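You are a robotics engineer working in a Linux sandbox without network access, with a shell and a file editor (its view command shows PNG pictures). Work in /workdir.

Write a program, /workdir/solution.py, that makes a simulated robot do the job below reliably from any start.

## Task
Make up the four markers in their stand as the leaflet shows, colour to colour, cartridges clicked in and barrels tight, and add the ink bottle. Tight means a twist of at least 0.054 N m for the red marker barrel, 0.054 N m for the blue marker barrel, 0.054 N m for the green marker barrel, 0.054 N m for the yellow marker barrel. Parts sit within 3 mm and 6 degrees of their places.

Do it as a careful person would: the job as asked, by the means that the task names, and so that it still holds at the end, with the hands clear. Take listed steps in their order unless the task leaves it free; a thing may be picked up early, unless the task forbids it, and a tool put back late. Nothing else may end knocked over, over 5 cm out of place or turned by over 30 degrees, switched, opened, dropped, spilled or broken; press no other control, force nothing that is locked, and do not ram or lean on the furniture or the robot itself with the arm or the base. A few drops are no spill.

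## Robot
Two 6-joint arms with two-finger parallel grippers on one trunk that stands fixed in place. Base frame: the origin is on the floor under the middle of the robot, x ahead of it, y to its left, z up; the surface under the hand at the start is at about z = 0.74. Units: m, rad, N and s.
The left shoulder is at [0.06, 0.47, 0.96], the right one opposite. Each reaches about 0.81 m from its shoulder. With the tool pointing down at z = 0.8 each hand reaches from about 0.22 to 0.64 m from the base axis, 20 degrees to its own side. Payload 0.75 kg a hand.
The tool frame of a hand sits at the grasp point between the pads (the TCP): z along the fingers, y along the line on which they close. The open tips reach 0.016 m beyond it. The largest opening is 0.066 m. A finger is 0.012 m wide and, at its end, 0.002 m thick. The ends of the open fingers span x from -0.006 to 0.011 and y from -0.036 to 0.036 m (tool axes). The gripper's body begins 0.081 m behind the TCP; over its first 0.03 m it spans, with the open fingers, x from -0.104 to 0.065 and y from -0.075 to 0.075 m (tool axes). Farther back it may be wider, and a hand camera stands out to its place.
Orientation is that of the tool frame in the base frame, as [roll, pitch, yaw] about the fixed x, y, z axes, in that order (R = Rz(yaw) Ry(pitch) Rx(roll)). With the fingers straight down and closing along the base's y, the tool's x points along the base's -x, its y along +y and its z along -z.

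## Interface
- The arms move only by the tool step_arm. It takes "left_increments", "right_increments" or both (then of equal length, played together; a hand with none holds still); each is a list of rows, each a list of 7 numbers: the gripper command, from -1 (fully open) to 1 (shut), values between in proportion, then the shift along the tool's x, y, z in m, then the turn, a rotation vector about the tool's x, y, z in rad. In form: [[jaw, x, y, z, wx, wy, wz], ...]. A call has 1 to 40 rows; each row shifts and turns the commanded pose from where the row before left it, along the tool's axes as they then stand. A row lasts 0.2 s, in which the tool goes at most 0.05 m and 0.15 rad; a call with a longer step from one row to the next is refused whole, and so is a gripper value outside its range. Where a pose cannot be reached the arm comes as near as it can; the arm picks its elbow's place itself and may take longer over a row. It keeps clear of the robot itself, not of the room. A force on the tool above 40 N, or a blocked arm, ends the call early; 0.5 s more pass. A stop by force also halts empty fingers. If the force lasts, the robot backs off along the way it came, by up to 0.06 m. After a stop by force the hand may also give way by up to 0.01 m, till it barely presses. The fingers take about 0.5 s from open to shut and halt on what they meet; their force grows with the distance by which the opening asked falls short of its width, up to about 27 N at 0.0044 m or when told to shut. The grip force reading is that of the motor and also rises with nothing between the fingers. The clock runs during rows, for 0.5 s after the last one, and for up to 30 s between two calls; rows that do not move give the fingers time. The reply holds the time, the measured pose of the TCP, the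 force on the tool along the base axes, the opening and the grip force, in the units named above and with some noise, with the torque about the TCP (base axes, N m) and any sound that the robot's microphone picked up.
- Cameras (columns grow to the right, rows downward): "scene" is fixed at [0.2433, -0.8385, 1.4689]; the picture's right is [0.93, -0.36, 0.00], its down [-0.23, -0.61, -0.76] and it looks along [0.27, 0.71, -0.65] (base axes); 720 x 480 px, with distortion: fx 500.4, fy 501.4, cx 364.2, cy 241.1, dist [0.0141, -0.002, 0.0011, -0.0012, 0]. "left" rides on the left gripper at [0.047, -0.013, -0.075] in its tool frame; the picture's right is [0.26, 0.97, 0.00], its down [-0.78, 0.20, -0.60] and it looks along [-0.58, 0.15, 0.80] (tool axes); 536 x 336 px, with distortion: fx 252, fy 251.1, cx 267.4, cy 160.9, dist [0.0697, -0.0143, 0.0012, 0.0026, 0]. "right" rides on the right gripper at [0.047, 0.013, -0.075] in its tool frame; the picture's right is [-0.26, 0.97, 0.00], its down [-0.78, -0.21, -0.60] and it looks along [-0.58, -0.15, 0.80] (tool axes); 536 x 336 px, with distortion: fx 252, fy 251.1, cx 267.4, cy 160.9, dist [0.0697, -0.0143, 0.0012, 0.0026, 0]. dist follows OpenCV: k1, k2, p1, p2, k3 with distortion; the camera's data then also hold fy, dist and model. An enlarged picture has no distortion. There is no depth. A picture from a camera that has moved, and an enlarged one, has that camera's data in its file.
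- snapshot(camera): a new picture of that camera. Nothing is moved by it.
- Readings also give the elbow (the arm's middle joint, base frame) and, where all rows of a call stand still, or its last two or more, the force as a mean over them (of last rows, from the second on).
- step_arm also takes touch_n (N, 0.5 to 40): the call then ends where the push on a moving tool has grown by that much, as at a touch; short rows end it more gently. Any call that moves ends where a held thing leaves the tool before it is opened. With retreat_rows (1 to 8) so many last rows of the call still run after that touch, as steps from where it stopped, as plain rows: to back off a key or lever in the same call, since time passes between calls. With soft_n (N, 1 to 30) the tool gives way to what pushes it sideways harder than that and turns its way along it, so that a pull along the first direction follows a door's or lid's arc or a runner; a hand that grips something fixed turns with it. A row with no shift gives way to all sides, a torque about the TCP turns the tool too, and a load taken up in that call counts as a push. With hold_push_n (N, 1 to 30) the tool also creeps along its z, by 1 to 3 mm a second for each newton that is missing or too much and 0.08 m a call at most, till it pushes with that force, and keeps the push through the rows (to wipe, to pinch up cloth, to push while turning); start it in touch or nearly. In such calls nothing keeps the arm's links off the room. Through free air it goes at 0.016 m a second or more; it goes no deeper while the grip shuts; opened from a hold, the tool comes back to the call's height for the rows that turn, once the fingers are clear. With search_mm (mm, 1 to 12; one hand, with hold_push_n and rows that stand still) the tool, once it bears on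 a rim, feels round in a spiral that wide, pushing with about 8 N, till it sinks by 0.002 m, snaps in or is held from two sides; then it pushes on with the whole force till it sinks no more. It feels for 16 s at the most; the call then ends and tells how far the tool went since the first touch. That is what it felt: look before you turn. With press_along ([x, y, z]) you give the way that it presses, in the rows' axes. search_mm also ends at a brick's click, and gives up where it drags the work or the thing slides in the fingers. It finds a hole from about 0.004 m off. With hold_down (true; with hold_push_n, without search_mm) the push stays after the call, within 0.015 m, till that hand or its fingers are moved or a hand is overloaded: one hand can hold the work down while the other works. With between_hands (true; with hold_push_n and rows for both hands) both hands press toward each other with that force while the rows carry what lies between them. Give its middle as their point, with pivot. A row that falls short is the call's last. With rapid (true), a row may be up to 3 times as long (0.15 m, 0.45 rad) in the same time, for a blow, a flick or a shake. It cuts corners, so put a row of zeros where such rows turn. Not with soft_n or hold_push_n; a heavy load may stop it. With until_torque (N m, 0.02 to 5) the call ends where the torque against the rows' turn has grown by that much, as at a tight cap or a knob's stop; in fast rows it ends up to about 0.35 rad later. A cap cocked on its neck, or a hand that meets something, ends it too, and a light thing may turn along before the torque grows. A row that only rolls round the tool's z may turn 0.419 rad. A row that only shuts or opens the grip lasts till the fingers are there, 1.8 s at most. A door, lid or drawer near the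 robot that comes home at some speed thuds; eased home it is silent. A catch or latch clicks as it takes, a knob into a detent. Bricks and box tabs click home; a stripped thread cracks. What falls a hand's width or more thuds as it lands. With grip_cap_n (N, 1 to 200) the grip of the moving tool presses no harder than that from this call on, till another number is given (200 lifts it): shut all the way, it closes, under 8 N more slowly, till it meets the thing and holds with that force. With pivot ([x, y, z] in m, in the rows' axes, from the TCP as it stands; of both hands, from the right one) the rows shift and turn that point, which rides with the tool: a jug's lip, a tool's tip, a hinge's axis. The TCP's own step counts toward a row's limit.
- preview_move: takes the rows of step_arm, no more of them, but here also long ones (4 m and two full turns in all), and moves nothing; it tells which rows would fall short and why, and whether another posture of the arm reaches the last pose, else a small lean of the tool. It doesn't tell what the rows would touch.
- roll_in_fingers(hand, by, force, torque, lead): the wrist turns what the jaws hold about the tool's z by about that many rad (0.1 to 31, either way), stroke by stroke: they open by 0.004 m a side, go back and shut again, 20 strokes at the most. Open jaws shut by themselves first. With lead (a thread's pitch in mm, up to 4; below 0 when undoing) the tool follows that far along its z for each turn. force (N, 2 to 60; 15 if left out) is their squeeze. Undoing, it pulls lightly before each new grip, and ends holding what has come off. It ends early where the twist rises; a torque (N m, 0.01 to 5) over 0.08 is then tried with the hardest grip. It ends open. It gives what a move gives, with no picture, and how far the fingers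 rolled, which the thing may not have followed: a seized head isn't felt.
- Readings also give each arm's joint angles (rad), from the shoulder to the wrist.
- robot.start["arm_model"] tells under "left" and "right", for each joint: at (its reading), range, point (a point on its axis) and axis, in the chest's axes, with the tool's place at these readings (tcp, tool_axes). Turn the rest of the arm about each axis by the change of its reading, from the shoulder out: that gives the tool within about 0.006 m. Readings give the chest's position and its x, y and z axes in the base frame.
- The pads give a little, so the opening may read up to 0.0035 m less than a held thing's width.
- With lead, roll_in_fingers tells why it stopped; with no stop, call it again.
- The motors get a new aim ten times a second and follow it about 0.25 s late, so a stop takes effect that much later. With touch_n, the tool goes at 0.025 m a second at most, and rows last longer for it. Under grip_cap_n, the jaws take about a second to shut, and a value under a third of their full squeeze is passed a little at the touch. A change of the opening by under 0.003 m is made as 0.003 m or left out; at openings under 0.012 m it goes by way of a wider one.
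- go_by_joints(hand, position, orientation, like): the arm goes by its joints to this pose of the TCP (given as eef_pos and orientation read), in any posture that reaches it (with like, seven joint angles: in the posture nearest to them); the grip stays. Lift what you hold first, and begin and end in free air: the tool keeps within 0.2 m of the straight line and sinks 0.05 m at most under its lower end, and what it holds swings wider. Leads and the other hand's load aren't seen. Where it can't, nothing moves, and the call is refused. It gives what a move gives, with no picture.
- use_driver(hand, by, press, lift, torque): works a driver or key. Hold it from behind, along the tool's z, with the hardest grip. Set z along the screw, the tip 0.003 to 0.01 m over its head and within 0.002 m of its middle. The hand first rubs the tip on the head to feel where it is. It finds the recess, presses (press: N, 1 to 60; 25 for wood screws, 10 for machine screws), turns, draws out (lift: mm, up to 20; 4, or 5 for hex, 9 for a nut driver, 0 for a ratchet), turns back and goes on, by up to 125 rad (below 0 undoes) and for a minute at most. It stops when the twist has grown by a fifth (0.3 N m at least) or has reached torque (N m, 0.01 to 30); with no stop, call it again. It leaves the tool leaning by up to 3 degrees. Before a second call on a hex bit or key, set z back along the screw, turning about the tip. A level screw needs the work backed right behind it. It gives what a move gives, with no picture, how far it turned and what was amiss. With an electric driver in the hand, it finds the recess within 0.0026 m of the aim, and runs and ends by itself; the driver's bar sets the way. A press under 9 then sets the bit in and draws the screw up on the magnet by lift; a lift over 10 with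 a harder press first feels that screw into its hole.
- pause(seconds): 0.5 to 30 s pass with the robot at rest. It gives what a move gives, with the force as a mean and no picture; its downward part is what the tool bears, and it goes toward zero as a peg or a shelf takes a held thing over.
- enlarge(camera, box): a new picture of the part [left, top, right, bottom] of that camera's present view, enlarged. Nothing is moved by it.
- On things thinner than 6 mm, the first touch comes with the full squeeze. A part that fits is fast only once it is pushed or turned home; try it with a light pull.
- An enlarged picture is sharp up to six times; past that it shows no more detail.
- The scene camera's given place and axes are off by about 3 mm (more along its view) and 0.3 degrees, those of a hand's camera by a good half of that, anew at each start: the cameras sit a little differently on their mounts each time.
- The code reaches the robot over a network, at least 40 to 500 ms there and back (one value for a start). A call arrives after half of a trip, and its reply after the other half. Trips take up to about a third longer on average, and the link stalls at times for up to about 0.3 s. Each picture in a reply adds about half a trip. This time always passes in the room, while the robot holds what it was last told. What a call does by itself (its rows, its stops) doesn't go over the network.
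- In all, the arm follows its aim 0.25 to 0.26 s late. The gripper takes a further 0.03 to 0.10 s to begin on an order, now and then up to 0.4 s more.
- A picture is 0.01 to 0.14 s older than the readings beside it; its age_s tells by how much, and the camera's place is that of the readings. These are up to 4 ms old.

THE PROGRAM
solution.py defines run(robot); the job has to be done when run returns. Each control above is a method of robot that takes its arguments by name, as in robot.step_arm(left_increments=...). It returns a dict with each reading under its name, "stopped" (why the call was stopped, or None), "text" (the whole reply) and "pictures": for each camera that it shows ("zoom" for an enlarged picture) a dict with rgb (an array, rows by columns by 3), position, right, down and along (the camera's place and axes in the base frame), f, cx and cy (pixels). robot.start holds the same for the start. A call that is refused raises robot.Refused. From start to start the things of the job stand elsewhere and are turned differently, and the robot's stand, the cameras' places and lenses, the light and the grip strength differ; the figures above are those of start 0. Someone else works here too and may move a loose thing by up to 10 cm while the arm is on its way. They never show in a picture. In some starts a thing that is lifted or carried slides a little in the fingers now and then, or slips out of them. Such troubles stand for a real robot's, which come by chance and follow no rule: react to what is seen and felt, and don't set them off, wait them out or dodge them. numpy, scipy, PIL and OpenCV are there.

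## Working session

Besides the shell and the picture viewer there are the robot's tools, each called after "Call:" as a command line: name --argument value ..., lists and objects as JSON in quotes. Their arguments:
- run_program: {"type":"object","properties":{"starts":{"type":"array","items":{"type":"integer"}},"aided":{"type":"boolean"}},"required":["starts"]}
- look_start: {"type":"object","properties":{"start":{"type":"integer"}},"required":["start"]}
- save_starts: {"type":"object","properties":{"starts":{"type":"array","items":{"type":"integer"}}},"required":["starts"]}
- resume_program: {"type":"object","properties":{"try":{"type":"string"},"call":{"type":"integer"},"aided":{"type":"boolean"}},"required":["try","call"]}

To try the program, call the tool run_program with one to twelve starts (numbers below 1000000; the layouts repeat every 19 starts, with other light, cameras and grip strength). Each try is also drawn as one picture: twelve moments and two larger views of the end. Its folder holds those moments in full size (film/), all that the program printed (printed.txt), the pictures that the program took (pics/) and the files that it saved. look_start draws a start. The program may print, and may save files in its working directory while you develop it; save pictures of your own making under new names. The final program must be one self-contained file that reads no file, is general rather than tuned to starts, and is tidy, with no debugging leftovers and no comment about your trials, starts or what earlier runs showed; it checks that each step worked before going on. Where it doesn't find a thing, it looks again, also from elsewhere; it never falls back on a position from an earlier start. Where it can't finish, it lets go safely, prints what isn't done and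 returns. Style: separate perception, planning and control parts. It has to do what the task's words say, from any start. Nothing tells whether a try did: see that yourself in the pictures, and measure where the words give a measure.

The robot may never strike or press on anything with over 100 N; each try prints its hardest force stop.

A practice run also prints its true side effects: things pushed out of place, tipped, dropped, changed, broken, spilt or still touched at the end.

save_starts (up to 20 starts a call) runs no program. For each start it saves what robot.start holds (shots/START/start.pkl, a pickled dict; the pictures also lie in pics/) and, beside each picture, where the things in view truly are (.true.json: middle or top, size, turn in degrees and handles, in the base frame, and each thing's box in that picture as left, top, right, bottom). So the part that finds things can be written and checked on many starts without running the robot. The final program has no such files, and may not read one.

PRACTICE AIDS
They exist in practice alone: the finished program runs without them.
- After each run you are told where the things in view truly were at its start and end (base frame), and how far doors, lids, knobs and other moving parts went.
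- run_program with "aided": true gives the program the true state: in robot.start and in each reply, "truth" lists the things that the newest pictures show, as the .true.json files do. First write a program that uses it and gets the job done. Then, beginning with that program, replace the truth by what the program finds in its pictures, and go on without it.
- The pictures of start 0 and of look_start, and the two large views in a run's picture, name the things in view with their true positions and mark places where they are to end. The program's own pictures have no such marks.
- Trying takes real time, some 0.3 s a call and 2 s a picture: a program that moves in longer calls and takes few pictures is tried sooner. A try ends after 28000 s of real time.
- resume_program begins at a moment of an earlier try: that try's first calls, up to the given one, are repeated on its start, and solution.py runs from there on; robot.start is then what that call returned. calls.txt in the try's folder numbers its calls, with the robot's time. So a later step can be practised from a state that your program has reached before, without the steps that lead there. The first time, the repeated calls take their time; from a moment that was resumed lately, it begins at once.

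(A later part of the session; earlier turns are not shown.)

```bash
cd /workdir; wc -l src/*.py; cat src/a_geom.py | head -150
```

```text
   255 src/a_geom.py
   187 src/b_edges.py
   194 src/c_shapes.py
   263 src/d_find.py
    63 src/e_calib.py
   530 src/f_plan.py
   177 src/f_shove.py
   324 src/g_control.py
   462 src/h_hand.py
   332 src/i_job.py
  2787 total
import copy
import itertools
import math

import cv2
import numpy as np
from scipy import ndimage
from scipy.optimize import least_squares
from scipy.spatial import cKDTree
from scipy.spatial.transform import Rotation

# ======================================================================
# Geometry
# ======================================================================

EX, EY, EZ = np.eye(3)
DOWN = np.diag([-1.0, 1.0, -1.0])


class Trouble(Exception):
    """A step didn't go as planned."""


def unit(v):
    v = np.asarray(v, float)
    return v / (np.linalg.norm(v, axis=-1, keepdims=True) + 1e-12)


def norm(v):
    return float(np.linalg.norm(v))


def wrap(angle, period=2 * math.pi):
    return (angle + period / 2) % period - period / 2


def rot(rotvec):
    return cv2.Rodrigues(np.asarray(rotvec, float).reshape(3, 1))[0]


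def rotvec(R):
    return Rotation.from_matrix(R).as_rotvec()


def pose(R=None, p=None):
    T = np.eye(4)
    if R is not None:
        T[:3, :3] = R
    if p is not None:
        T[:3, 3] = p
    return T


def shift(x=0.0, y=0.0, z=0.0):
    return pose(p=[x, y, z])


def turned(T, angle):
    return T @ pose(rot(EZ * angle))


def raised(T, height):
    return shift(z=height) @ T


def backed(T, distance):
    return T @ shift(z=-distance)


def inv(T):
    return pose(T[:3, :3].T, -T[:3, :3].T @ T[:3, 3])


def apply(T, points):
    return np.asarray(points, float) @ T[:3, :3].T + T[:3, 3]


def twist(step):
    """Small motion (three shifts, then a rotation vector) as a pose."""
    return pose(rot(step[3:]), step[:3])


def untwist(T):
    return np.concatenate([T[:3, 3], rotvec(T[:3, :3])])


def turn_between(a, b):
    """Shortest rotation that takes direction a to direction b."""
    a, b = unit(a), unit(b)
    axis = np.cross(a, b)
    return rot(unit(axis) * math.atan2(norm(axis), a @ b))


def heading(v):
    return math.atan2(v[1], v[0])


def flat(angle):
    return np.array([math.cos(angle), math.sin(angle), 0.0])


def ring(count, start=0.0):
    """Level directions, evenly spread."""
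    angles = start + np.arange(count) * 2 * math.pi / count
    return np.column_stack([np.cos(angles), np.sin(angles), np.zeros(count)])


def angle_between(a, b):
    return math.acos(np.clip(unit(a) @ unit(b), -1, 1))


def pointing(azimuth, tilt=0.0, spin=0.0):
    """Tool orientation: the fingers tilted from straight down toward an azimuth, the camera behind them at no spin."""
    return rot(EZ * azimuth) @ rot(-EY * tilt) @ DOWN @ rot(EZ * spin)


class View:
    """One picture with its camera; `frame` is the camera's pose (x right, y down, z along)."""

    def __init__(self, picture):
        axes = np.array([picture["right"], picture["down"], picture["along"]], float).T
        u, _, vt = np.linalg.svd(axes)
        self.frame = pose(u @ vt, picture["position"])
        self.focal = np.array([picture["f"], picture.get("fy", picture["f"])], float)
        self.centre = np.array([picture["cx"], picture["cy"]], float)
        self.dist = np.array(picture.get("dist", np.zeros(5)), float)
        self.rgb = np.asarray(picture["rgb"])[..., :3].astype(np.float32)
        self.size = np.array(self.rgb.shape[1::-1])
        self.hidden = np.zeros(self.rgb.shape[:2], np.float32)
        self.white = self.tool = self.joints = None
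        self.maps = {}

    def project(self, points):
        """Pixels of points given in the camera's own axes."""
        depth = np.maximum(points[..., 2], 1e-3)
        x, y = points[..., 0] / depth, points[..., 1] / depth
        k1, k2, p1, p2, _ = self.dist
        r2 = np.minimum(x * x + y * y, 2.5)
        gain = 1 + k1 * r2 + k2 * r2 * r2
        xd = x * gain + 2 * p1 * x * y + p2 * (r2 + 2 * x * x)
        yd = y * gain + p1 * (r2 + 2 * y * y) + 2 * p2 * x * y
        return np.stack([xd, yd], -1) * self.focal + self.centre

    def pixels(self, points):
        """Pixels of points given in the frame that `frame` is given in."""
        return self.project(apply(inv(self.frame), points))

    def rays(self, pixels):
        K = np.array([[self.focal[0], 0, self.centre[0]], [0, self.focal[1], self.centre[1]], [0, 0, 1]])
        pixels = np.asarray(pixels, float)
```

```bash
cd /workdir; cat src/g_control.py
```

```text
# ======================================================================
# Control: one arm, with its joints' friction and zero errors made up for
# ======================================================================

STIFFNESS = np.array([43.0, 265.0, 227.0, 10.0, 37.0, 10.0])   # N m per rad
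JOINT_STEP = np.array([0.07, 0.07, 0.09, 0.14, 0.14, 0.14])    # rad per row in free air
STEERING = np.array([0.0002] * 3 + [0.006] * 3)   # how exactly small shifts (m) and turns (rad) are to be made,
READINESS = np.array([0.02, 0.008, 0.008, 0.03, 0.03, 0.03])   # and how readily each joint is moved for them
STILL = [0.0] * 6


class Link:
    """The robot's controls, with the newest readings and the sounds heard kept at hand."""

    def __init__(self, robot):
        self.robot, self.state, self.heard, self.arms = robot, robot.start, "", []

    def call(self, control, **arguments):
        try:
            reply = getattr(self.robot, control)(**arguments)
        except self.robot.Refused as refusal:
            raise Trouble(f"{control} was refused ({refusal})") from refusal
        if "time_s" in reply:
            self.state = reply
        self.heard += str(reply.get("heard") or "")
        return reply


class Arm:
    """Moves one hand. All poses are true ones: the readings, corrected by the arm's calibration."""

    def __init__(self, link, name, kinematics):
        self.link, self.name, self.kin = link, name, kinematics
        self.lens = View(link.state["pictures"][name])
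        self.given_mount = inv(self.read_pose()) @ self.lens.frame
        self.mount = self.given_mount
        self.white = None
        self.jaw = -1.0
        self.sense, self.free_excess = np.ones(6), np.zeros(6)
        self.extra_lag = np.zeros((2, 6))   # beyond the usual friction, as learnt: moving backward, moving forward
        self.lose_aim()
        link.arms.append(self)

    # ---- readings

    def reading(self, key):
        return self.link.state[f"{self.name}_{key}"]

    def read_pose(self):
        return pose(Rotation.from_euler("xyz", self.reading("orientation")).as_matrix(), self.reading("eef_pos"))

    def read_joints(self, read=None):
        """The coarse joint readings, sharpened by the finer reading of the tool's pose."""
        q = np.array(self.reading("joint angles"), float)[[0, 1, 3, 4, 5, 6]]
        model, read = self.kin.nominal(q), self.read_pose() if read is None else read
        scale = np.array([1e4] * 3 + [2e3] * 3)
        gap = np.concatenate([read[:3, 3] - model[:3, 3], rotvec(read[:3, :3] @ model[:3, :3].T)]) * scale
        J = self.kin.jacobian(q, true=False) * scale[:, None]
        return q + np.linalg.solve(J.T @ J + np.eye(6) * 1e6, J.T @ gap)

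    @property
    def joints(self):
        return self.read_joints()

    @property
    def tool(self):
        return self.kin.forward(self.joints)

    @property
    def opening(self):
        return float(self.reading("gripper_width"))

    def blank_view(self, tool):
        """What the camera would take in with the tool at a pose."""
        view = copy.copy(self.lens)
        view.frame = tool @ self.mount
        view.hidden = finger_mask(view, tool, self.opening)
        return view

    def look(self, at=None, zoom=1.0):
        """A picture of the hand's camera, enlarged about the points `at` if they are given."""
        if at is None:
            picture = self.link.call("snapshot", camera=self.name)["pictures"][self.name]
        else:
            whole = self.blank_view(self.tool)
            pixels = whole.pixels(np.reshape(at, (-1, 3)))
            size = whole.size / np.clip(min(zoom, *(whole.size / (np.ptp(pixels, axis=0) + 1e-6))), 1.0, 6.0)
            corner = np.clip((pixels.min(0) + pixels.max(0) - size) / 2, 0, whole.size - size)
            box = [int(value) for value in (*corner, *(corner + size))]
            picture = self.link.call("enlarge", camera=self.name, box=box)["pictures"]["zoom"]
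        view = View(picture)
        view.joints = self.read_joints(view.frame @ inv(self.given_mount))
        self.corrected(view)
        view.hidden = finger_mask(view, view.tool, self.opening)
        view.white = white_of(view) if self.white is None else self.white
        return view

    def corrected(self, view):
        """Place a picture's camera by the arm's present calibration."""
        view.tool = self.kin.forward(view.joints)
        view.frame = view.tool @ self.mount
        return view

    # ---- joint motion

    def friction(self, q):
        """Middle and half width of the band by which each joint's aim leads its reading."""
        load, (backward, forward) = self.kin.shoulder_load(q), self.extra_lag
        middle = np.array([0, -1 - 2.7 * load, -7.5, 0, 0, 0]) / 1000 + (forward + backward) / 2
        half = np.array([2.0, 10 + 1.4 * abs(load), 7.5, 3.2, 4.0, 3.0]) / 1000 + (forward - backward) / 2
        return middle, np.maximum(half, 0.001)

    def learn_friction(self, moved):
        """Correct the friction of the joints that have just moved freely by the lag that they show."""
        q = self.joints
        miss = self.aim - q - self.lead(q, self.sense)
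        if self.aim_known and q[2] - self.kin.crank > 0.7 and np.abs(miss).max() < 0.025:
            self.extra_lag[(self.sense > 0).astype(int), np.arange(6)] += 0.2 * np.clip(miss, -0.008, 0.008) * moved

    def lead(self, q, sense):
        middle, half = self.friction(q)
        return middle + half * sense

    def excess(self):
        """By how much each joint lags behind its aim beyond what its friction explains."""
        middle, half = self.friction(self.joints)
        lag = self.aim - self.joints - middle
        return lag - np.clip(lag, -half, half)

    def astray(self):
        """Whether a hand in free air is so far from its aim that the robot must have another one."""
        miss = self.kin.jacobian(self.joints) @ self.excess()
        return norm(miss[:3]) > 0.012 or norm(miss[3:]) > 0.05

    def strained(self):
        """Whether the joints lag more than they last did in free air, as when the hand bears on something."""
        return bool(np.any(np.abs(self.excess() - self.free_excess) > [0.015, 0.009, 0.009, 0.025, 0.02, 0.03]))

    def send(self, aims, rest=1, **options):
        """Play joint aims as rows, then rest. Returns whether the rows ran to their end."""
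        rows, last, planned = [], self.kin.nominal(self.aim), self.aim
        for aim in aims:
            step = untwist(inv(last) @ self.kin.nominal(aim))
            change = np.abs(aim - planned)
            parts = int(max(norm(step[:3]) / 0.046, norm(step[3:]) / 0.142, change.max() / 0.142)) + 1
            for k in range(1, parts + 1):
                following = self.kin.nominal(planned + (aim - planned) * k / parts)
                rows.append(untwist(inv(last) @ following).tolist())
                last = following
            planned = aim
        rows = [[self.jaw] + row for row in rows + [STILL] * rest]
        for first in range(0, len(rows), 40):
            reply = self.link.call("step_arm", **{f"{self.name}_increments": rows[first:first + 40]}, **options)
            if reply["stopped"] or "out of reach" in reply["text"]:
                for arm in self.link.arms:
                    arm.lose_aim()
                return False
        self.aim = planned
        return True

    def lose_aim(self):
        """After a stop the commanded pose is only known to lie near the measured one."""
        self.aim, self.aim_known = self.read_joints(), False

    def reset_aim(self):
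        """In free air, set the commanded pose to a known one where the hand stands."""
        self.sense = np.zeros(6)
        aim = self.read_joints() + self.lead(self.joints, self.sense)
        T = self.kin.nominal(aim)
        self.link.call("go_by_joints", hand=self.name, position=T[:3, 3].tolist(), like=np.insert(aim, 2, 0).tolist(),
                       orientation=Rotation.from_matrix(T[:3, :3]).as_euler("xyz").tolist())
        self.aim, self.aim_known = aim, True

    def follow(self, path, rest=1, **options):
        """Run through joint angles, each joint's aim leading by its friction."""
        start, sense = self.joints, self.sense
        offset = self.aim - self.read_joints() - self.lead(start, sense)
        aims, anchor, run = [], start, np.zeros(6)
        for q in path:
            step = np.where(np.abs(q - anchor) > 0.0005, q - anchor, 0.0)
            run = np.where(step * sense < 0, 0.0, run) + np.abs(step)
            sense, anchor = np.where(step, np.sign(step), sense), anchor + step
            if self.aim_known:
                offset = offset * np.where((sense != self.sense) | (np.abs(q - start) > 0.03), 0.0, 1.0)
            aims.append(q + self.lead(q, sense) + offset)
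        self.sense = sense
        ran = self.send(aims, rest, **options)
        dbg("follow", self, run)
        self.learn_friction(run > 0.02)
        return ran

    def swing(self, *stations):
        """Go through free air by straight lines in the joints' angles."""
        if not self.aim_known or self.astray():
            self.reset_aim()
        path = [self.joints]
        for q in stations:
            here, count = path[-1], int(np.abs((q - path[-1]) / JOINT_STEP).max()) + 1
            path += [here + (q - here) * k / count for k in range(1, count + 1)]
        if not self.follow(path[1:]):
            raise Trouble(f"the {self.name} arm was stopped on its way")
        if self.astray():
            dbg("astray", self)
            self.reset_aim()
            self.follow([stations[-1]])

    def glide(self, goal, step=0.02, **options):
        """Move the tool along a straight line."""
        return self.follow(self.kin.line(self.tool, goal, step), **options)

    def gap_to(self, goal, point):
        """The shift of a point of the tool and the turn that would bring the tool to a pose."""
        T = self.tool
        return np.concatenate([apply(goal, point) - apply(T, point), rotvec(goal[:3, :3] @ T[:3, :3].T)])

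    def nudge(self, gap, point, tolerance):
        """Close a small gap with the joints that serve best. Returns the motion that this should give."""
        q = self.joints
        J = self.kin.jacobian(q, point)
        step = best_nudge(J / tolerance[:, None], gap / tolerance, self.sense, self.friction(q)[1])
        sense = np.where(step, np.sign(step), self.sense)
        self.send([self.aim + step + 0.8 * (self.lead(q, sense) - self.lead(q, self.sense))])
        self.sense = sense
        return J @ step

    def settle(self, goal, point, sideways=0.0008, vertical=0.003, turn=0.02, tries=3, free=True):
        """Nudge a point of the tool until it is within some tolerances of its goal. Returns the shift that is left.

        Unless the hand is known to be `free`, it gives up on feeling something in its way.
        """
        for attempt in range(tries + 1):
            gap = self.gap_to(goal, point)
            there = norm(gap[:2]) < sideways and abs(gap[2]) < vertical and norm(gap[3:]) < turn
            if free:
                self.free_excess = self.excess()
            if there or attempt == tries or self.strained():
                return gap[:3]
            self.nudge(gap, point, np.array([sideways, sideways, vertical, turn, turn, turn]))

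    def lower(self, goal, point, steer_above=0.0, firmness=0.006):
        """Let a point of the tool down in small steps, till it is at its goal or `firmness` short of its aim.

        Below a height over the goal it isn't steered any more, so that a hole can guide it. Returns its height.
        """
        owed, gap = 0.0, self.gap_to(goal, point)
        for _ in range(30):
            height = -gap[2]
            if height < 0.0008 or owed > firmness:
                break
            motion = gap * [0.6, 0.6, 0.0, 0.3, 0.3, 0.3] * (height > steer_above)
            motion[2] = -min(0.0012 if norm(motion[:2]) > 0.0007 and owed < 0.004 else 0.0025, height + 0.0005)
            J = self.kin.jacobian(self.joints, point) / STEERING[:, None]
            step = np.linalg.solve(J.T @ J + np.diag(READINESS ** -2), J.T @ (motion / STEERING))
            self.sense = np.where(np.abs(step) > 0.0005, np.sign(step), self.sense)
            self.send([self.aim + step])
            gap = self.gap_to(goal, point)
            owed = max(0.0, owed - motion[2] - height - gap[2])
            dbg("lower", self, goal, point)
        return -gap[2]

    def wiggle(self, point, radius):
        """Take the aim round in circles, so that a chamfer that a point of the tool bears on can draw it in."""
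        J = self.kin.jacobian(self.joints, point)[:3]
        yielding = J / STIFFNESS @ J.T
        forces = [np.append(np.linalg.solve(yielding[:2, :2], radius * way[:2]), 0.0) for way in ring(6)]
        self.send([self.aim + J.T @ force / STIFFNESS for force in forces * 2] + [self.aim])

    def push(self, force, point, steps=4, rest=1):
        """Bear on what the tool touches at a point with a force, by aiming each joint beyond where it stands."""
        q = self.joints
        torque = self.kin.jacobian(q, point)[:3].T @ force
        self.sense = np.where(np.abs(torque) > 0.002 * STIFFNESS, np.sign(torque), 0.0)
        goal = q + self.lead(q, self.sense) + torque / STIFFNESS
        return self.send([self.aim + (goal - self.aim) * (k + 1) / steps for k in range(steps)], rest)

    def drag(self, goal, point, press):
        """Take a point of the tool along a straight line against a drag, learning on the way what force that takes."""
        force, last, path = -EZ * press, self.joints, self.kin.line(self.tool, goal, 0.01)
        for q in path + path[-1:]:
            self.sense = np.where(np.abs(q - last) > 0.0005, np.sign(q - last), self.sense)
            J = self.kin.jacobian(q, point)[:3]
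            aim, last = q + self.lead(q, self.sense) + J.T @ force / STIFFNESS, q
            if not self.send([(self.aim + aim) / 2, aim], 0) or norm(force) > 22:
                break
            gap = apply(self.kin.forward(q), point) - apply(self.tool, point)
            force[:2] += np.clip(0.6 * np.linalg.solve((J / STIFFNESS @ J.T)[:2, :2], gap[:2]), -4, 4)
        dbg("drag", self, goal);dbg("force", force)
        self.relax()
        self.aim_known = False

    def roll(self, angle, step, rest=1, **options):
        """Turn the last joint alone, clockwise as seen along the fingers. Returns whether it went all the way."""
        aim, count = self.aim + np.eye(6)[5] * self.kin.sense * angle, int(abs(angle) / step) + 1
        self.sense[5] = np.sign(self.kin.sense * angle)
        return self.send([self.aim + (aim - self.aim) * (k + 1) / count for k in range(count)], rest, **options)

    def twist_felt(self):
        """The torque that the last joint's motor gives, clockwise as seen along the fingers."""
        return -float(np.array(self.reading("ft_torque")) @ self.read_pose()[:3, 2])

    def relax(self, steps=3):
        """Take the strain out of the joints, leaving the hand where it is."""
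        return self.push(np.zeros(3), PAD, steps)

    def grip(self, opening, rest=1, **options):
        self.jaw = float(np.clip(1 - 2 * opening / FULL_OPENING, -1, 1))
        return self.send([], rest, **options)


def best_nudge(J, gap, sense, band):
    """The joint steps that close a gap best, given that each joint moved, and more so one reversed, lands unsurely."""
    best, lowest = np.zeros(6), math.inf
    for used in itertools.product((False, True), repeat=6):
        used = np.array(used)
        if used.any():
            step = np.zeros(6)
            step[used] = np.linalg.solve(J[:, used].T @ J[:, used] + np.eye(used.sum()) * 400, J[:, used].T @ gap)
            unsure = used * (0.0015 + 0.2 * band * (step * sense < 0))
            cost = np.sum((J @ step - gap) ** 2) + np.sum((J * unsure) ** 2)
            if cost < lowest:
                best, lowest = step, cost
    return best
```

```bash
cd /workdir; cat src/h_hand.py
```

```text
# ======================================================================
# Control: an arm at work in the scene, looking, taking and putting
# ======================================================================

GENTLE_GRIP, FULL_GRIP = 5, 200
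SUNK = {NIB: 0.031, CARTRIDGE: 0.010, BARREL: 0.0, BOTTLE: 0.013}   # the height up to which a seated part is hidden
RESTS_BELOW = {NIB: 0.0035, CARTRIDGE: 0.0035, BARREL: 0.0075, BOTTLE: 0.0035}   # over its seat, before it is fastened
PROBES = np.vstack([np.zeros((2, 3)), 0.001 * ring(3), 0.0015 * ring(3, math.pi / 3)])   # where to try for a hole
SCREWING_PAD = np.array([0.0012, 0.0, 0.013])   # nearly on the wrist's axis, yet well within the pads
WRIST_SWEEP = 2.7
TIGHT, TIGHT_ENOUGH = 0.22, 0.17   # N m at the wrist's motor, which also has up to 0.11 N m of friction to overcome


class Hand:
    """An arm with its camera in the scene. `held` is the part in its fingers, `grasp` that part's pose in the tool."""

    def __init__(self, arm, scene):
        self.arm, self.kin, self.scene = arm, arm.kin, scene
        self.side = float(np.sign(arm.kin.shoulder[1]))
        self.held = self.grasp = self.partner = None
        self.fumbles = 0   # setbacks with the present grasp

    # ---- getting about

    def points(self):
        points = hand_points(self.arm.opening)
        return points if self.held is None else np.vstack([points, apply(self.grasp, self.held.shape.hull())])

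    def go(self, goal):
        """Go through free air to a tool pose or to joint angles."""
        q = self.kin.inverse(goal) if goal.ndim == 2 else goal
        others = arm_points(self.partner.kin, self.partner.arm.joints, self.partner.points())
        stations = None if q is None else route(self.kin, self.scene, self.arm.joints, q, self.points(), others)
        if stations is None:
            raise Trouble(f"no free way for the {self.arm.name} arm")
        self.arm.swing(*stations)

    def rest_joints(self):
        return self.kin.inverse(pose(pointing(0.0), [0.3, self.side * 0.55, 1.0]))

    def parked(self):
        return effort(self.rest_joints(), self.arm.joints) < 0.25

    def park(self):
        if not self.parked():
            self.go(self.rest_joints())

    def withdraw(self, distance):
        self.arm.glide(backed(self.arm.tool, distance), 0.01)

    def retreat(self):
        """Get into free air from wherever the hand is: empty fingers back off, a held part is lifted."""
        arm = self.arm
        self.still_holds()
        arm.relax()
        if not self.held and arm.jaw == 1 and arm.opening > 0.004:
            self.let_go()
        for distance in (0.06, 0.04, 0.02):
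            goal = raised(arm.tool, distance) if self.held else backed(arm.tool, distance)
            if self.kin.inverse(goal) is not None:
                arm.glide(goal, 0.008)
                return

    # ---- looking

    def best_lookout(self, poses, points):
        """Of some tool poses, the free one that shows the most of some points; earlier ones win a tie."""
        hand, scores = self.points(), []
        for rank, T in enumerate(poses):
            free = self.kin.inverse(T, 0.03) is not None and self.scene.clearance(apply(T, hand)) > 0.012
            scores.append(in_sight(self.arm.blank_view(T), points) - 0.01 * rank if free else -math.inf)
        if max(scores) < 0:
            raise Trouble("no free place to look from")
        return poses[int(np.argmax(scores))]

    def look_at(self, target, distance=0.28, unlike=(), slant=0.0):
        """A picture of a place from the handiest viewpoint at about a slant that isn't near any in `unlike`."""
        if not self.held and self.arm.jaw > -1:
            self.arm.grip(FULL_OPENING)
        options = viewpoints(self.kin, self.arm.mount, self.scene, target, [distance, 1.3 * distance], self.points())
        if not options:
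            return None
        here = self.arm.joints

        def cost(q):
            eye = (self.kin.forward(q) @ self.arm.mount)[:3, 3]
            likeness_of_views = sum(max(0.0, 1 - norm(eye - view.frame[:3, 3]) / 0.15) for view in unlike)
            off_slant = abs(angle_between(eye - target, EZ) - slant)
            return effort(q, here) + 8 * norm(eye - target) + 3 * likeness_of_views + 3 * off_slant

        self.go(min(options, key=cost))
        view = self.arm.look()
        return hiding(view, [(self.held.shape, view.tool @ self.grasp)]) if self.held else view

    def sightings(self, count=7):
        """See the stand from very different postures; the same pictures show the camera's seat and its white."""
        arm, views = self.arm, []
        options = viewpoints(self.kin, arm.mount, self.scene, self.scene.stand[:3, 3], (0.23, 0.3, 0.38), self.points())
        for q in varied_tour(options, arm.joints, count) if options else []:
            self.go(q)
            views.append(arm.look())
        if views:
            arm.mount, arm.white = camera_mount(views, arm.given_mount), np.median([view.white for view in views], 0)
        for view in views:
            arm.corrected(view).white = arm.white
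            dbg("calib", view, None, None)
        return views, [Sighting(self.kin, view, fit) for view in views for fit in [find_stand(view)] if fit]

    def stand_in(self, view, slack=0.004, if_shown=False):
        """The stand's exact pose in a picture, where it has to be about where it was; the scene learns of it."""
        scene = self.scene
        things = [(part.shape, part.T) for part in scene.things() if part.in_stand]
        things += [(self.held.shape, view.tool @ self.grasp)] if self.held else []
        reach = slack * view.focal[0] / norm(view.frame[:3, 3] - scene.stand[:3, 3])
        fit = fit_outline([hiding(view, things)], lambda eye: stand_outline(eye, scene.filled()), scene.stand,
                          [slack, slack, 0.002, 0.008, 0.008, 5 * slack], (2 * reach + 4, reach + 3, 4, 3, 2))
        dbg("stand", view, fit, scene.stand)
        if if_shown and fit.tried < 40:
            return scene.stand
        if fit.support < 0.55 or fit.count < 15:
            raise Trouble("the stand isn't where it was")
        scene.put_stand(fit.T)
        return fit.T

    def view_stand(self, tool):
        """See the stand from a little above and behind a tool pose, with the hand turned much as it is there."""
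        ahead = unit((tool @ self.arm.mount)[:3, 2] * [1, 1, 0])
        poses = [pose(rot(np.cross(EZ, ahead) * dip) @ tool[:3, :3], tool[:3, 3] + EZ * up - ahead * back)
                 for dip in (0.0, 0.3, 0.6) for up in (0.03, 0.05, 0.015) for back in (0.0, 0.04, 0.08, 0.12)]
        marks = [[x, y, 0] for x in np.linspace(-0.12, 0.12, 7) for y in (-0.035, 0.0, 0.035)]
        self.go(self.best_lookout(poses, apply(self.scene.stand, marks)))
        view = self.arm.look()
        self.stand_in(view, 0.006)
        return view

    def still_holds(self):
        """Whether a part is between the fingers; one that has slipped out is to be looked for under them."""
        if self.held and self.arm.opening < 0.004:
            self.held.last_seen, self.held = apply(self.arm.tool, PAD), None
        return self.held is not None

    def check_held(self):
        """See how the held part sits in the fingers."""
        part, arm = self.held, self.arm
        if not self.still_holds():
            raise Trouble(f"the {part.name} isn't in the fingers")
        view = arm.look(apply(arm.tool @ self.grasp, part.shape.hull(0.01)), 4.0)
        fit = find_held(view, part.shape, part.colour, self.grasp)
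        dbg("held", view, fit, view.tool @ self.grasp, part)
        grasp = inv(view.tool) @ fit.T
        if fit.support > 0.55:
            self.grasp = grasp
        elif fit.support < 0.25 or norm(grasp[:3, 3] - self.grasp[:3, 3]) > 0.003:
            raise Trouble(f"the {part.name} isn't held as it should be")

    def inspect(self, part, tool):
        """Look closely at a loose part and its neighbours, with the hand turned as it will take it.

        Returns whether the part is about as it was thought to be.
        """
        arm, scene = self.arm, self.scene
        around = apply(part.T, part.shape.hull(0.008))
        offsets = [(x, 0.0, -back) for back in (0.06, 0.09, 0.13) for x in (0.02, 0.0, 0.04)]
        self.go(self.best_lookout([tool @ shift(*offset) for offset in offsets], around))
        view = arm.look(apply(part.T, part.shape.hull(0.03)), 3.0)
        fits = [refit_part(view, part.shape, part.colour, part.T, (0.005, 0.003, 0.08), 0.005)]
        if fits[0].support < 0.85:
            fits += find_parts(view, part.shape, part.colour, scene.floor, lambda point: norm(point - part.middle) < 0.1)
        fit = max(fits, key=lambda fit: fit.support * fit.count ** 0.25)
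        dbg("inspect", view, fit, part.T, part)
        if fit.support < 0.6:
            part.lose()
            raise Trouble(f"the {part.name} isn't where it was")
        as_thought = all(norm(apply(fit.T, end) - apply(part.T, end)) < 0.018 for end in (0 * EZ, part.shape.length * EZ))
        scene.rest(part, fit.T, close=as_thought)
        for other in scene.things():
            if other is not part and not other.in_stand and norm(other.middle - part.middle) < 0.08:
                fit = fit_part([view], other.shape, other.colour, other.T, (0.004, 0.001, 0.02), 0.005)
                if fit.support > 0.6 and fit.count > 20:
                    scene.rest(other, fit.T)
        scene.add_collars(find_collars(view, scene.on_board))
        return as_thought

    # ---- taking and letting go

    def take(self, part, pick):
        """Close in along the fingers, pinch the part and lift it."""
        arm, tool = self.arm, pick.tool
        arm.grip(pick.opening)
        self.go(backed(tool, 0.04))
        arm.glide(backed(tool, 0.02), 0.01)
        arm.settle(backed(tool, 0.02), PAD)
        sheathed = part.shape is CARTRIDGE and part.upright
        if sheathed:   # come to it from below, so that no joint has to reverse while it is drawn out of its collar
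            arm.glide(raised(tool, -0.005), 0.006)
            arm.glide(tool, 0.006)
            arm.settle(tool, PAD, 0.001, 0.004, 0.04, free=False)
        else:
            arm.glide(raised(tool, 0.007), 0.006)
            arm.lower(tool, PAD)
        gap = arm.gap_to(tool, PAD)[:3]
        dbg("take", arm, tool)
        if norm(gap) > (0.006 if sheathed else 0.004):
            raise Trouble(f"the fingers didn't get to the {part.name}")
        arm.grip(0.0, 2, grip_cap_n=GENTLE_GRIP if pick.leave is not None else FULL_GRIP)
        dbg("shut", arm, tool)
        self.held, self.grasp, self.fumbles = part, inv(arm.tool) @ part.T, 0
        if part.upright and part.shape in (CARTRIDGE, BARREL) and self.scene.on_board(part.middle):
            self.scene.add_collars([pose(p=part.T[:3, 3])])   # its collar or peg stays behind
        part.lose()
        up = raised(arm.tool, GRIPS[part.shape][3])
        arm.glide(up, 0.006)
        dbg("lifted", arm, up)

    def receive(self):
        """Take over the part that the other hand holds."""
        giver, arm, part = self.partner, self.arm, self.partner.held
        for _ in range(3):   # the part may shift in the fingers on the way
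            given = giver.grasp
            way = best_handover(giver.kin, self.kin, self.scene, part, given)
            if way is None:
                raise Trouble(f"the {part.name} can't be handed over as it is held")
            giver.go(way[1])
            giver.check_held()
            change = untwist(inv(given) @ giver.grasp)
            if norm(change[:3]) < 0.003 and norm(change[3:]) < 0.14:
                break
        T, grasp = giver.arm.tool @ giver.grasp, way[2]
        arm.grip(2 * part.shape.radius + MEETING_SLACK)
        self.go(backed(T @ inv(grasp), 0.08))
        for back in (0.04, 0.022):
            arm.glide(backed(T @ inv(grasp), back), 0.01)
            view = arm.look(apply(T, part.shape.hull(0.008)), 4.0)
            view.hidden = np.maximum(view.hidden, finger_mask(view, giver.arm.tool, giver.arm.opening))
            fit = refit_part(view, part.shape, part.colour, T, (0.002, 0.002, 0.015), 0.004, (-1, 1))
            dbg("meet", view, fit, T, part)
            if fit.support > 0.5:
                T = fit.T
        tool = T @ inv(grasp)
        arm.settle(backed(tool, 0.02), PAD, vertical=0.0015)
        arm.glide(tool, 0.006)
        if norm(arm.settle(tool, PAD, 0.001, 0.001, 0.04, free=False)) < 0.004:
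            arm.grip(0.0, 2, grip_cap_n=FULL_GRIP)
        dbg("received", arm, tool)
        if not 0.004 < arm.opening < 2 * part.shape.radius + 0.004:
            raise Trouble(f"the {arm.name} hand didn't get hold of the {part.name}")
        self.held, self.grasp, self.fumbles = part, inv(arm.tool) @ T, 0
        giver.let_go()
        giver.withdraw(0.07)
        self.check_held()

    def put_down(self, T):
        """Leave the held part on the table or a board."""
        part, arm, tool = self.held, self.arm, raised(T, 0.0007) @ inv(self.grasp)
        self.go(raised(tool, 0.03))
        arm.glide(raised(tool, 0.008), 0.006)
        arm.lower(tool, PAD, 0.002, 0.009)
        left = arm.tool @ self.grasp
        self.let_go()
        self.scene.rest(part, left)
        self.withdraw(0.03)

    def let_go(self, slack=0.01):
        self.arm.grip(self.arm.opening + slack, 3)
        self.held = None

    # ---- sliding the stand

    def shove(self, stroke):
        arm, (start, touch, end) = self.arm, stroke.tools(stroke.R)
        arm.grip(0.0, grip_cap_n=GENTLE_GRIP)
        self.go(raised(start, 0.05))
        over = raised(start, STAND_TOP + 0.008 - stroke.start[2])
        arm.glide(over, 0.008)
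        arm.settle(over, FINGERTIP, 0.0015, turn=0.04)
        arm.glide(start, 0.005)
        dbg("down", arm, start)
        arm.drag(end, FINGERTIP, 4.0 if stroke.in_hole else 0.0)
        self.scene.put_stand(stroke.stand)
        free = pose(p=start[:3, 3] - touch[:3, 3]) @ arm.tool
        arm.glide(free, 0.008)
        arm.glide(raised(free, 0.06), 0.01)

    # ---- putting a part into the stand

    def approach_seat(self):
        """Bring the held part to over its seat. Returns its pose when seated, in the stand's frame."""
        part, scene = self.held, self.scene
        seating = best_seating(self.kin, scene, part, self.grasp)
        if seating is None:
            raise Trouble(f"the {part.name} can't be put in as it is held")
        place = inv(scene.stand) @ seating[1] @ self.grasp
        self.view_stand(raised(seating[1], HOVER[part.shape]))
        self.go(raised(scene.stand @ place, HOVER[part.shape] + RUN_UP) @ inv(self.grasp))
        return place

    def align(self, place):
        """See the held part, start downward and see the stand. Returns the tool's pose with the part seated."""
        self.check_held()
        height = (self.arm.tool @ self.grasp)[2, 3] - (self.scene.stand @ place)[2, 3]
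        self.arm.glide(raised(self.scene.stand @ place, height - RUN_UP) @ inv(self.grasp), 0.005)
        return self.stand_in(self.arm.look(), 0.003, if_shown=True) @ place @ inv(self.grasp)

    def probe(self, seated):
        """Steer the held part down toward a pose, past the rims that it has to clear. Returns whether it got past."""
        arm, shape = self.arm, self.held.shape
        foot = apply(self.grasp, EZ * (NIB_POINT if shape is NIB else 0.0))
        for rim in RIMS[shape]:
            if -arm.gap_to(seated, foot)[2] > rim + 0.02:
                arm.glide(raised(seated, rim + 0.013), 0.005)
            past = raised(seated, rim - SAFELY_IN[shape])
            if arm.lower(raised(past, -0.002), foot, SAFELY_IN[shape], 0.012) > 0.002:
                arm.wiggle(foot, 0.003)
            gap = arm.gap_to(past, foot)
            dbg("probe", arm, seated, foot)
            if gap[2] < 0 or norm(gap[:2]) > 0.004:
                return False
        arm.lower(seated, foot, math.inf, 0.009)
        return True

    def insert(self):
        """Put the held part into its seat, feeling for the way in, and let go of it."""
        part, arm, place = self.held, self.arm, self.approach_seat()
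        arm.link.heard = ""
        for aside in PROBES:
            seated = self.align(place)
            if self.probe(pose(p=aside) @ seated) and self.still_holds():
                break
            arm.glide(raised(seated, 0.018 - arm.gap_to(seated, PAD)[2]), 0.005)
        else:
            raise Trouble(f"the {part.name} didn't go in")
        part.clicked = "snap" in arm.link.heard
        arm.relax()
        self.let_go()
        self.scene.put_in(part)
        self.withdraw(0.05)

    def fit_seated(self, part):
        """A part's pose at its seat, by an enlarged picture from where the hand is."""
        scene, shape, seat = self.scene, part.shape, self.scene.seat(part)
        view = self.arm.look(apply(seat, shape.hull(0.03)), 3.0)
        eye = view.frame[:3, 3]
        view = hiding(view, [(other.shape, other.T) for other in scene.things() if other.colour != part.colour
                             and other.in_stand and norm(other.T[:2, 3] - eye[:2]) < norm(seat[:2, 3] - eye[:2])])
        fits = [fit_part([view], shape, part.colour, raised(turned(seat, roll), up), (0.001, 0.003, 0.06), 0.004,
                         (SUNK[shape] - up, 1.0))
                for up in (0.0, 0.005, 0.011) for roll in np.radians([0, 30] if shape is NIB else [0])]
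        fit = max(fits, key=lambda fit: fit.support - 0.1 * fit.rms)
        dbg("seat", view, fit, seat, part)
        return fit

    def check_seat(self, part, highest, at_hand=True):
        """See, from more places if need be, that a part is in its seat and no higher than may be.

        If it isn't, the scene learns so.
        """
        scene, middle, views, seen = self.scene, EZ * part.shape.length / 2, [], None
        for attempt in range(3 if at_hand else 4):
            if at_hand and attempt == 0:
                views.append(self.view_stand(raised(self.arm.tool, -0.02)))
            else:
                view = self.look_at(apply(scene.stand, [scene.socket(part) / 2, 0.0, 0.03]), 0.24, views, 0.9)
                if view is None:
                    break
                self.stand_in(view, 0.006)
                views.append(view)
            fit = self.fit_seated(part)
            if fit.support > 0.45 and fit.count >= 15:
                seen, offset = fit.T, apply(inv(scene.seat(part)) @ fit.T, middle) - middle
                if offset[2] < highest and norm(offset[:2]) < 0.005:
                    return
        if seen is None:
            part.lose()
            raise Trouble(f"the {part.name} doesn't show in its seat")
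        part.done = False
        if offset[2] > RESTS_BELOW[part.shape] or norm(offset[:2]) > 0.005:
            part.T, part.in_stand = seen, False
        raise Trouble(f"the {part.name} isn't down in its seat")

    # ---- fastening a part that is in its seat

    def come_down_on(self, part, height, pad, wrist=None):
        """Bring the open fingers round the top of a seated part, along its axis. Returns the tool's pose there."""
        arm, scene, here = self.arm, self.scene, self.arm.joints
        options = picks(self.kin, scene, part, 0, height)
        if not options:
            raise Trouble(f"the {part.name} is out of reach")
        pick = max(options, key=lambda pick: pick.merit - effort(self.kin.inverse(pick.tool), here))
        spin = 0.0 if wrist is None else wrist - self.kin.sense * self.kin.inverse(pick.tool)[5]
        place = inv(scene.stand) @ turned(pick.tool @ pose(p=PAD), spin) @ pose(p=-pad)
        arm.grip(pick.width + 0.012)
        self.view_stand(raised(scene.stand @ place, 0.02))
        tool = scene.stand @ place
        self.go(backed(tool, 0.04))
        arm.glide(backed(tool, 0.022), 0.008)
        arm.settle(backed(tool, 0.022), pad)
        arm.glide(tool, 0.006)
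        arm.settle(tool, pad, free=False)
        dbg("above", arm, tool)
        return tool

    def close_on(self, part):
        self.arm.grip(0.0, 2, grip_cap_n=FULL_GRIP)
        if abs(self.arm.opening - 2 * part.shape.radius + 0.0012) > 0.003:
            raise Trouble(f"the fingers didn't close on the {part.name}")

    def click_in(self, part):
        """Press a cartridge into its nib, harder and harder, until it is heard to snap."""
        arm = self.arm
        tool = self.come_down_on(part, 0.054, PAD)
        self.close_on(part)
        arm.link.heard = ""
        for force in (6, 10, 14, 18, 22, 26):
            arm.push(-EZ * force, PAD, 3, 2)
            dbg(f"push {force}", arm, tool)
            if "snap" in arm.link.heard or arm.tool[2, 3] < tool[2, 3] - 0.012:
                break
        part.clicked = "snap" in arm.link.heard
        arm.relax()
        self.let_go()
        self.withdraw(0.05)
        if not part.clicked:
            raise Trouble(f"the {part.name} didn't click")

    def tightened(self):
        """Twist on in small steps; whether what the fingers hold stands up to the full twist, or to all they can give."""
        felt = [0.0]
        for _ in range(14):
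            self.arm.roll(0.012, 0.1, 3)
            felt.append(self.arm.twist_felt())
            dbg("twist", round(felt[-1], 3))
            if np.mean(felt[-2:]) > TIGHT:
                return True
        return np.mean(felt[-6:]) > TIGHT_ENOUGH

    def screw_on(self, part):
        """Turn a barrel stroke by stroke until it is tight."""
        arm, sense, total, tight = self.arm, self.kin.sense, 0.0, False
        tool = self.come_down_on(part, 0.068, SCREWING_PAD, -WRIST_SWEEP)
        for _ in range(8):
            self.close_on(part)
            arm.push(-EZ * 2.0, SCREWING_PAD)
            start = arm.joints[5]
            while not tight and sense * arm.joints[5] < WRIST_SWEEP - 0.2:
                ran = arm.roll(WRIST_SWEEP - sense * arm.joints[5], 0.1, until_torque=0.12)
                dbg("rolled", arm, tool);dbg("twist", round(arm.twist_felt(), 3))
                tight = (not ran or arm.twist_felt() > 0.1) and self.tightened()
                if arm.opening < 0.012:
                    raise Trouble(f"the {part.name} slipped from the fingers")
            total += abs(arm.joints[5] - start)
            arm.relax()
            self.let_go()
            if tight:
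                break
            arm.roll(-WRIST_SWEEP - sense * arm.joints[5], 0.14)
            arm.settle(tool, SCREWING_PAD, 0.001, turn=0.05, free=False)
        dbg("screwed", total, tight)
        self.withdraw(0.05)
        if not tight:
            raise Trouble(f"the {part.name} didn't get tight")
```

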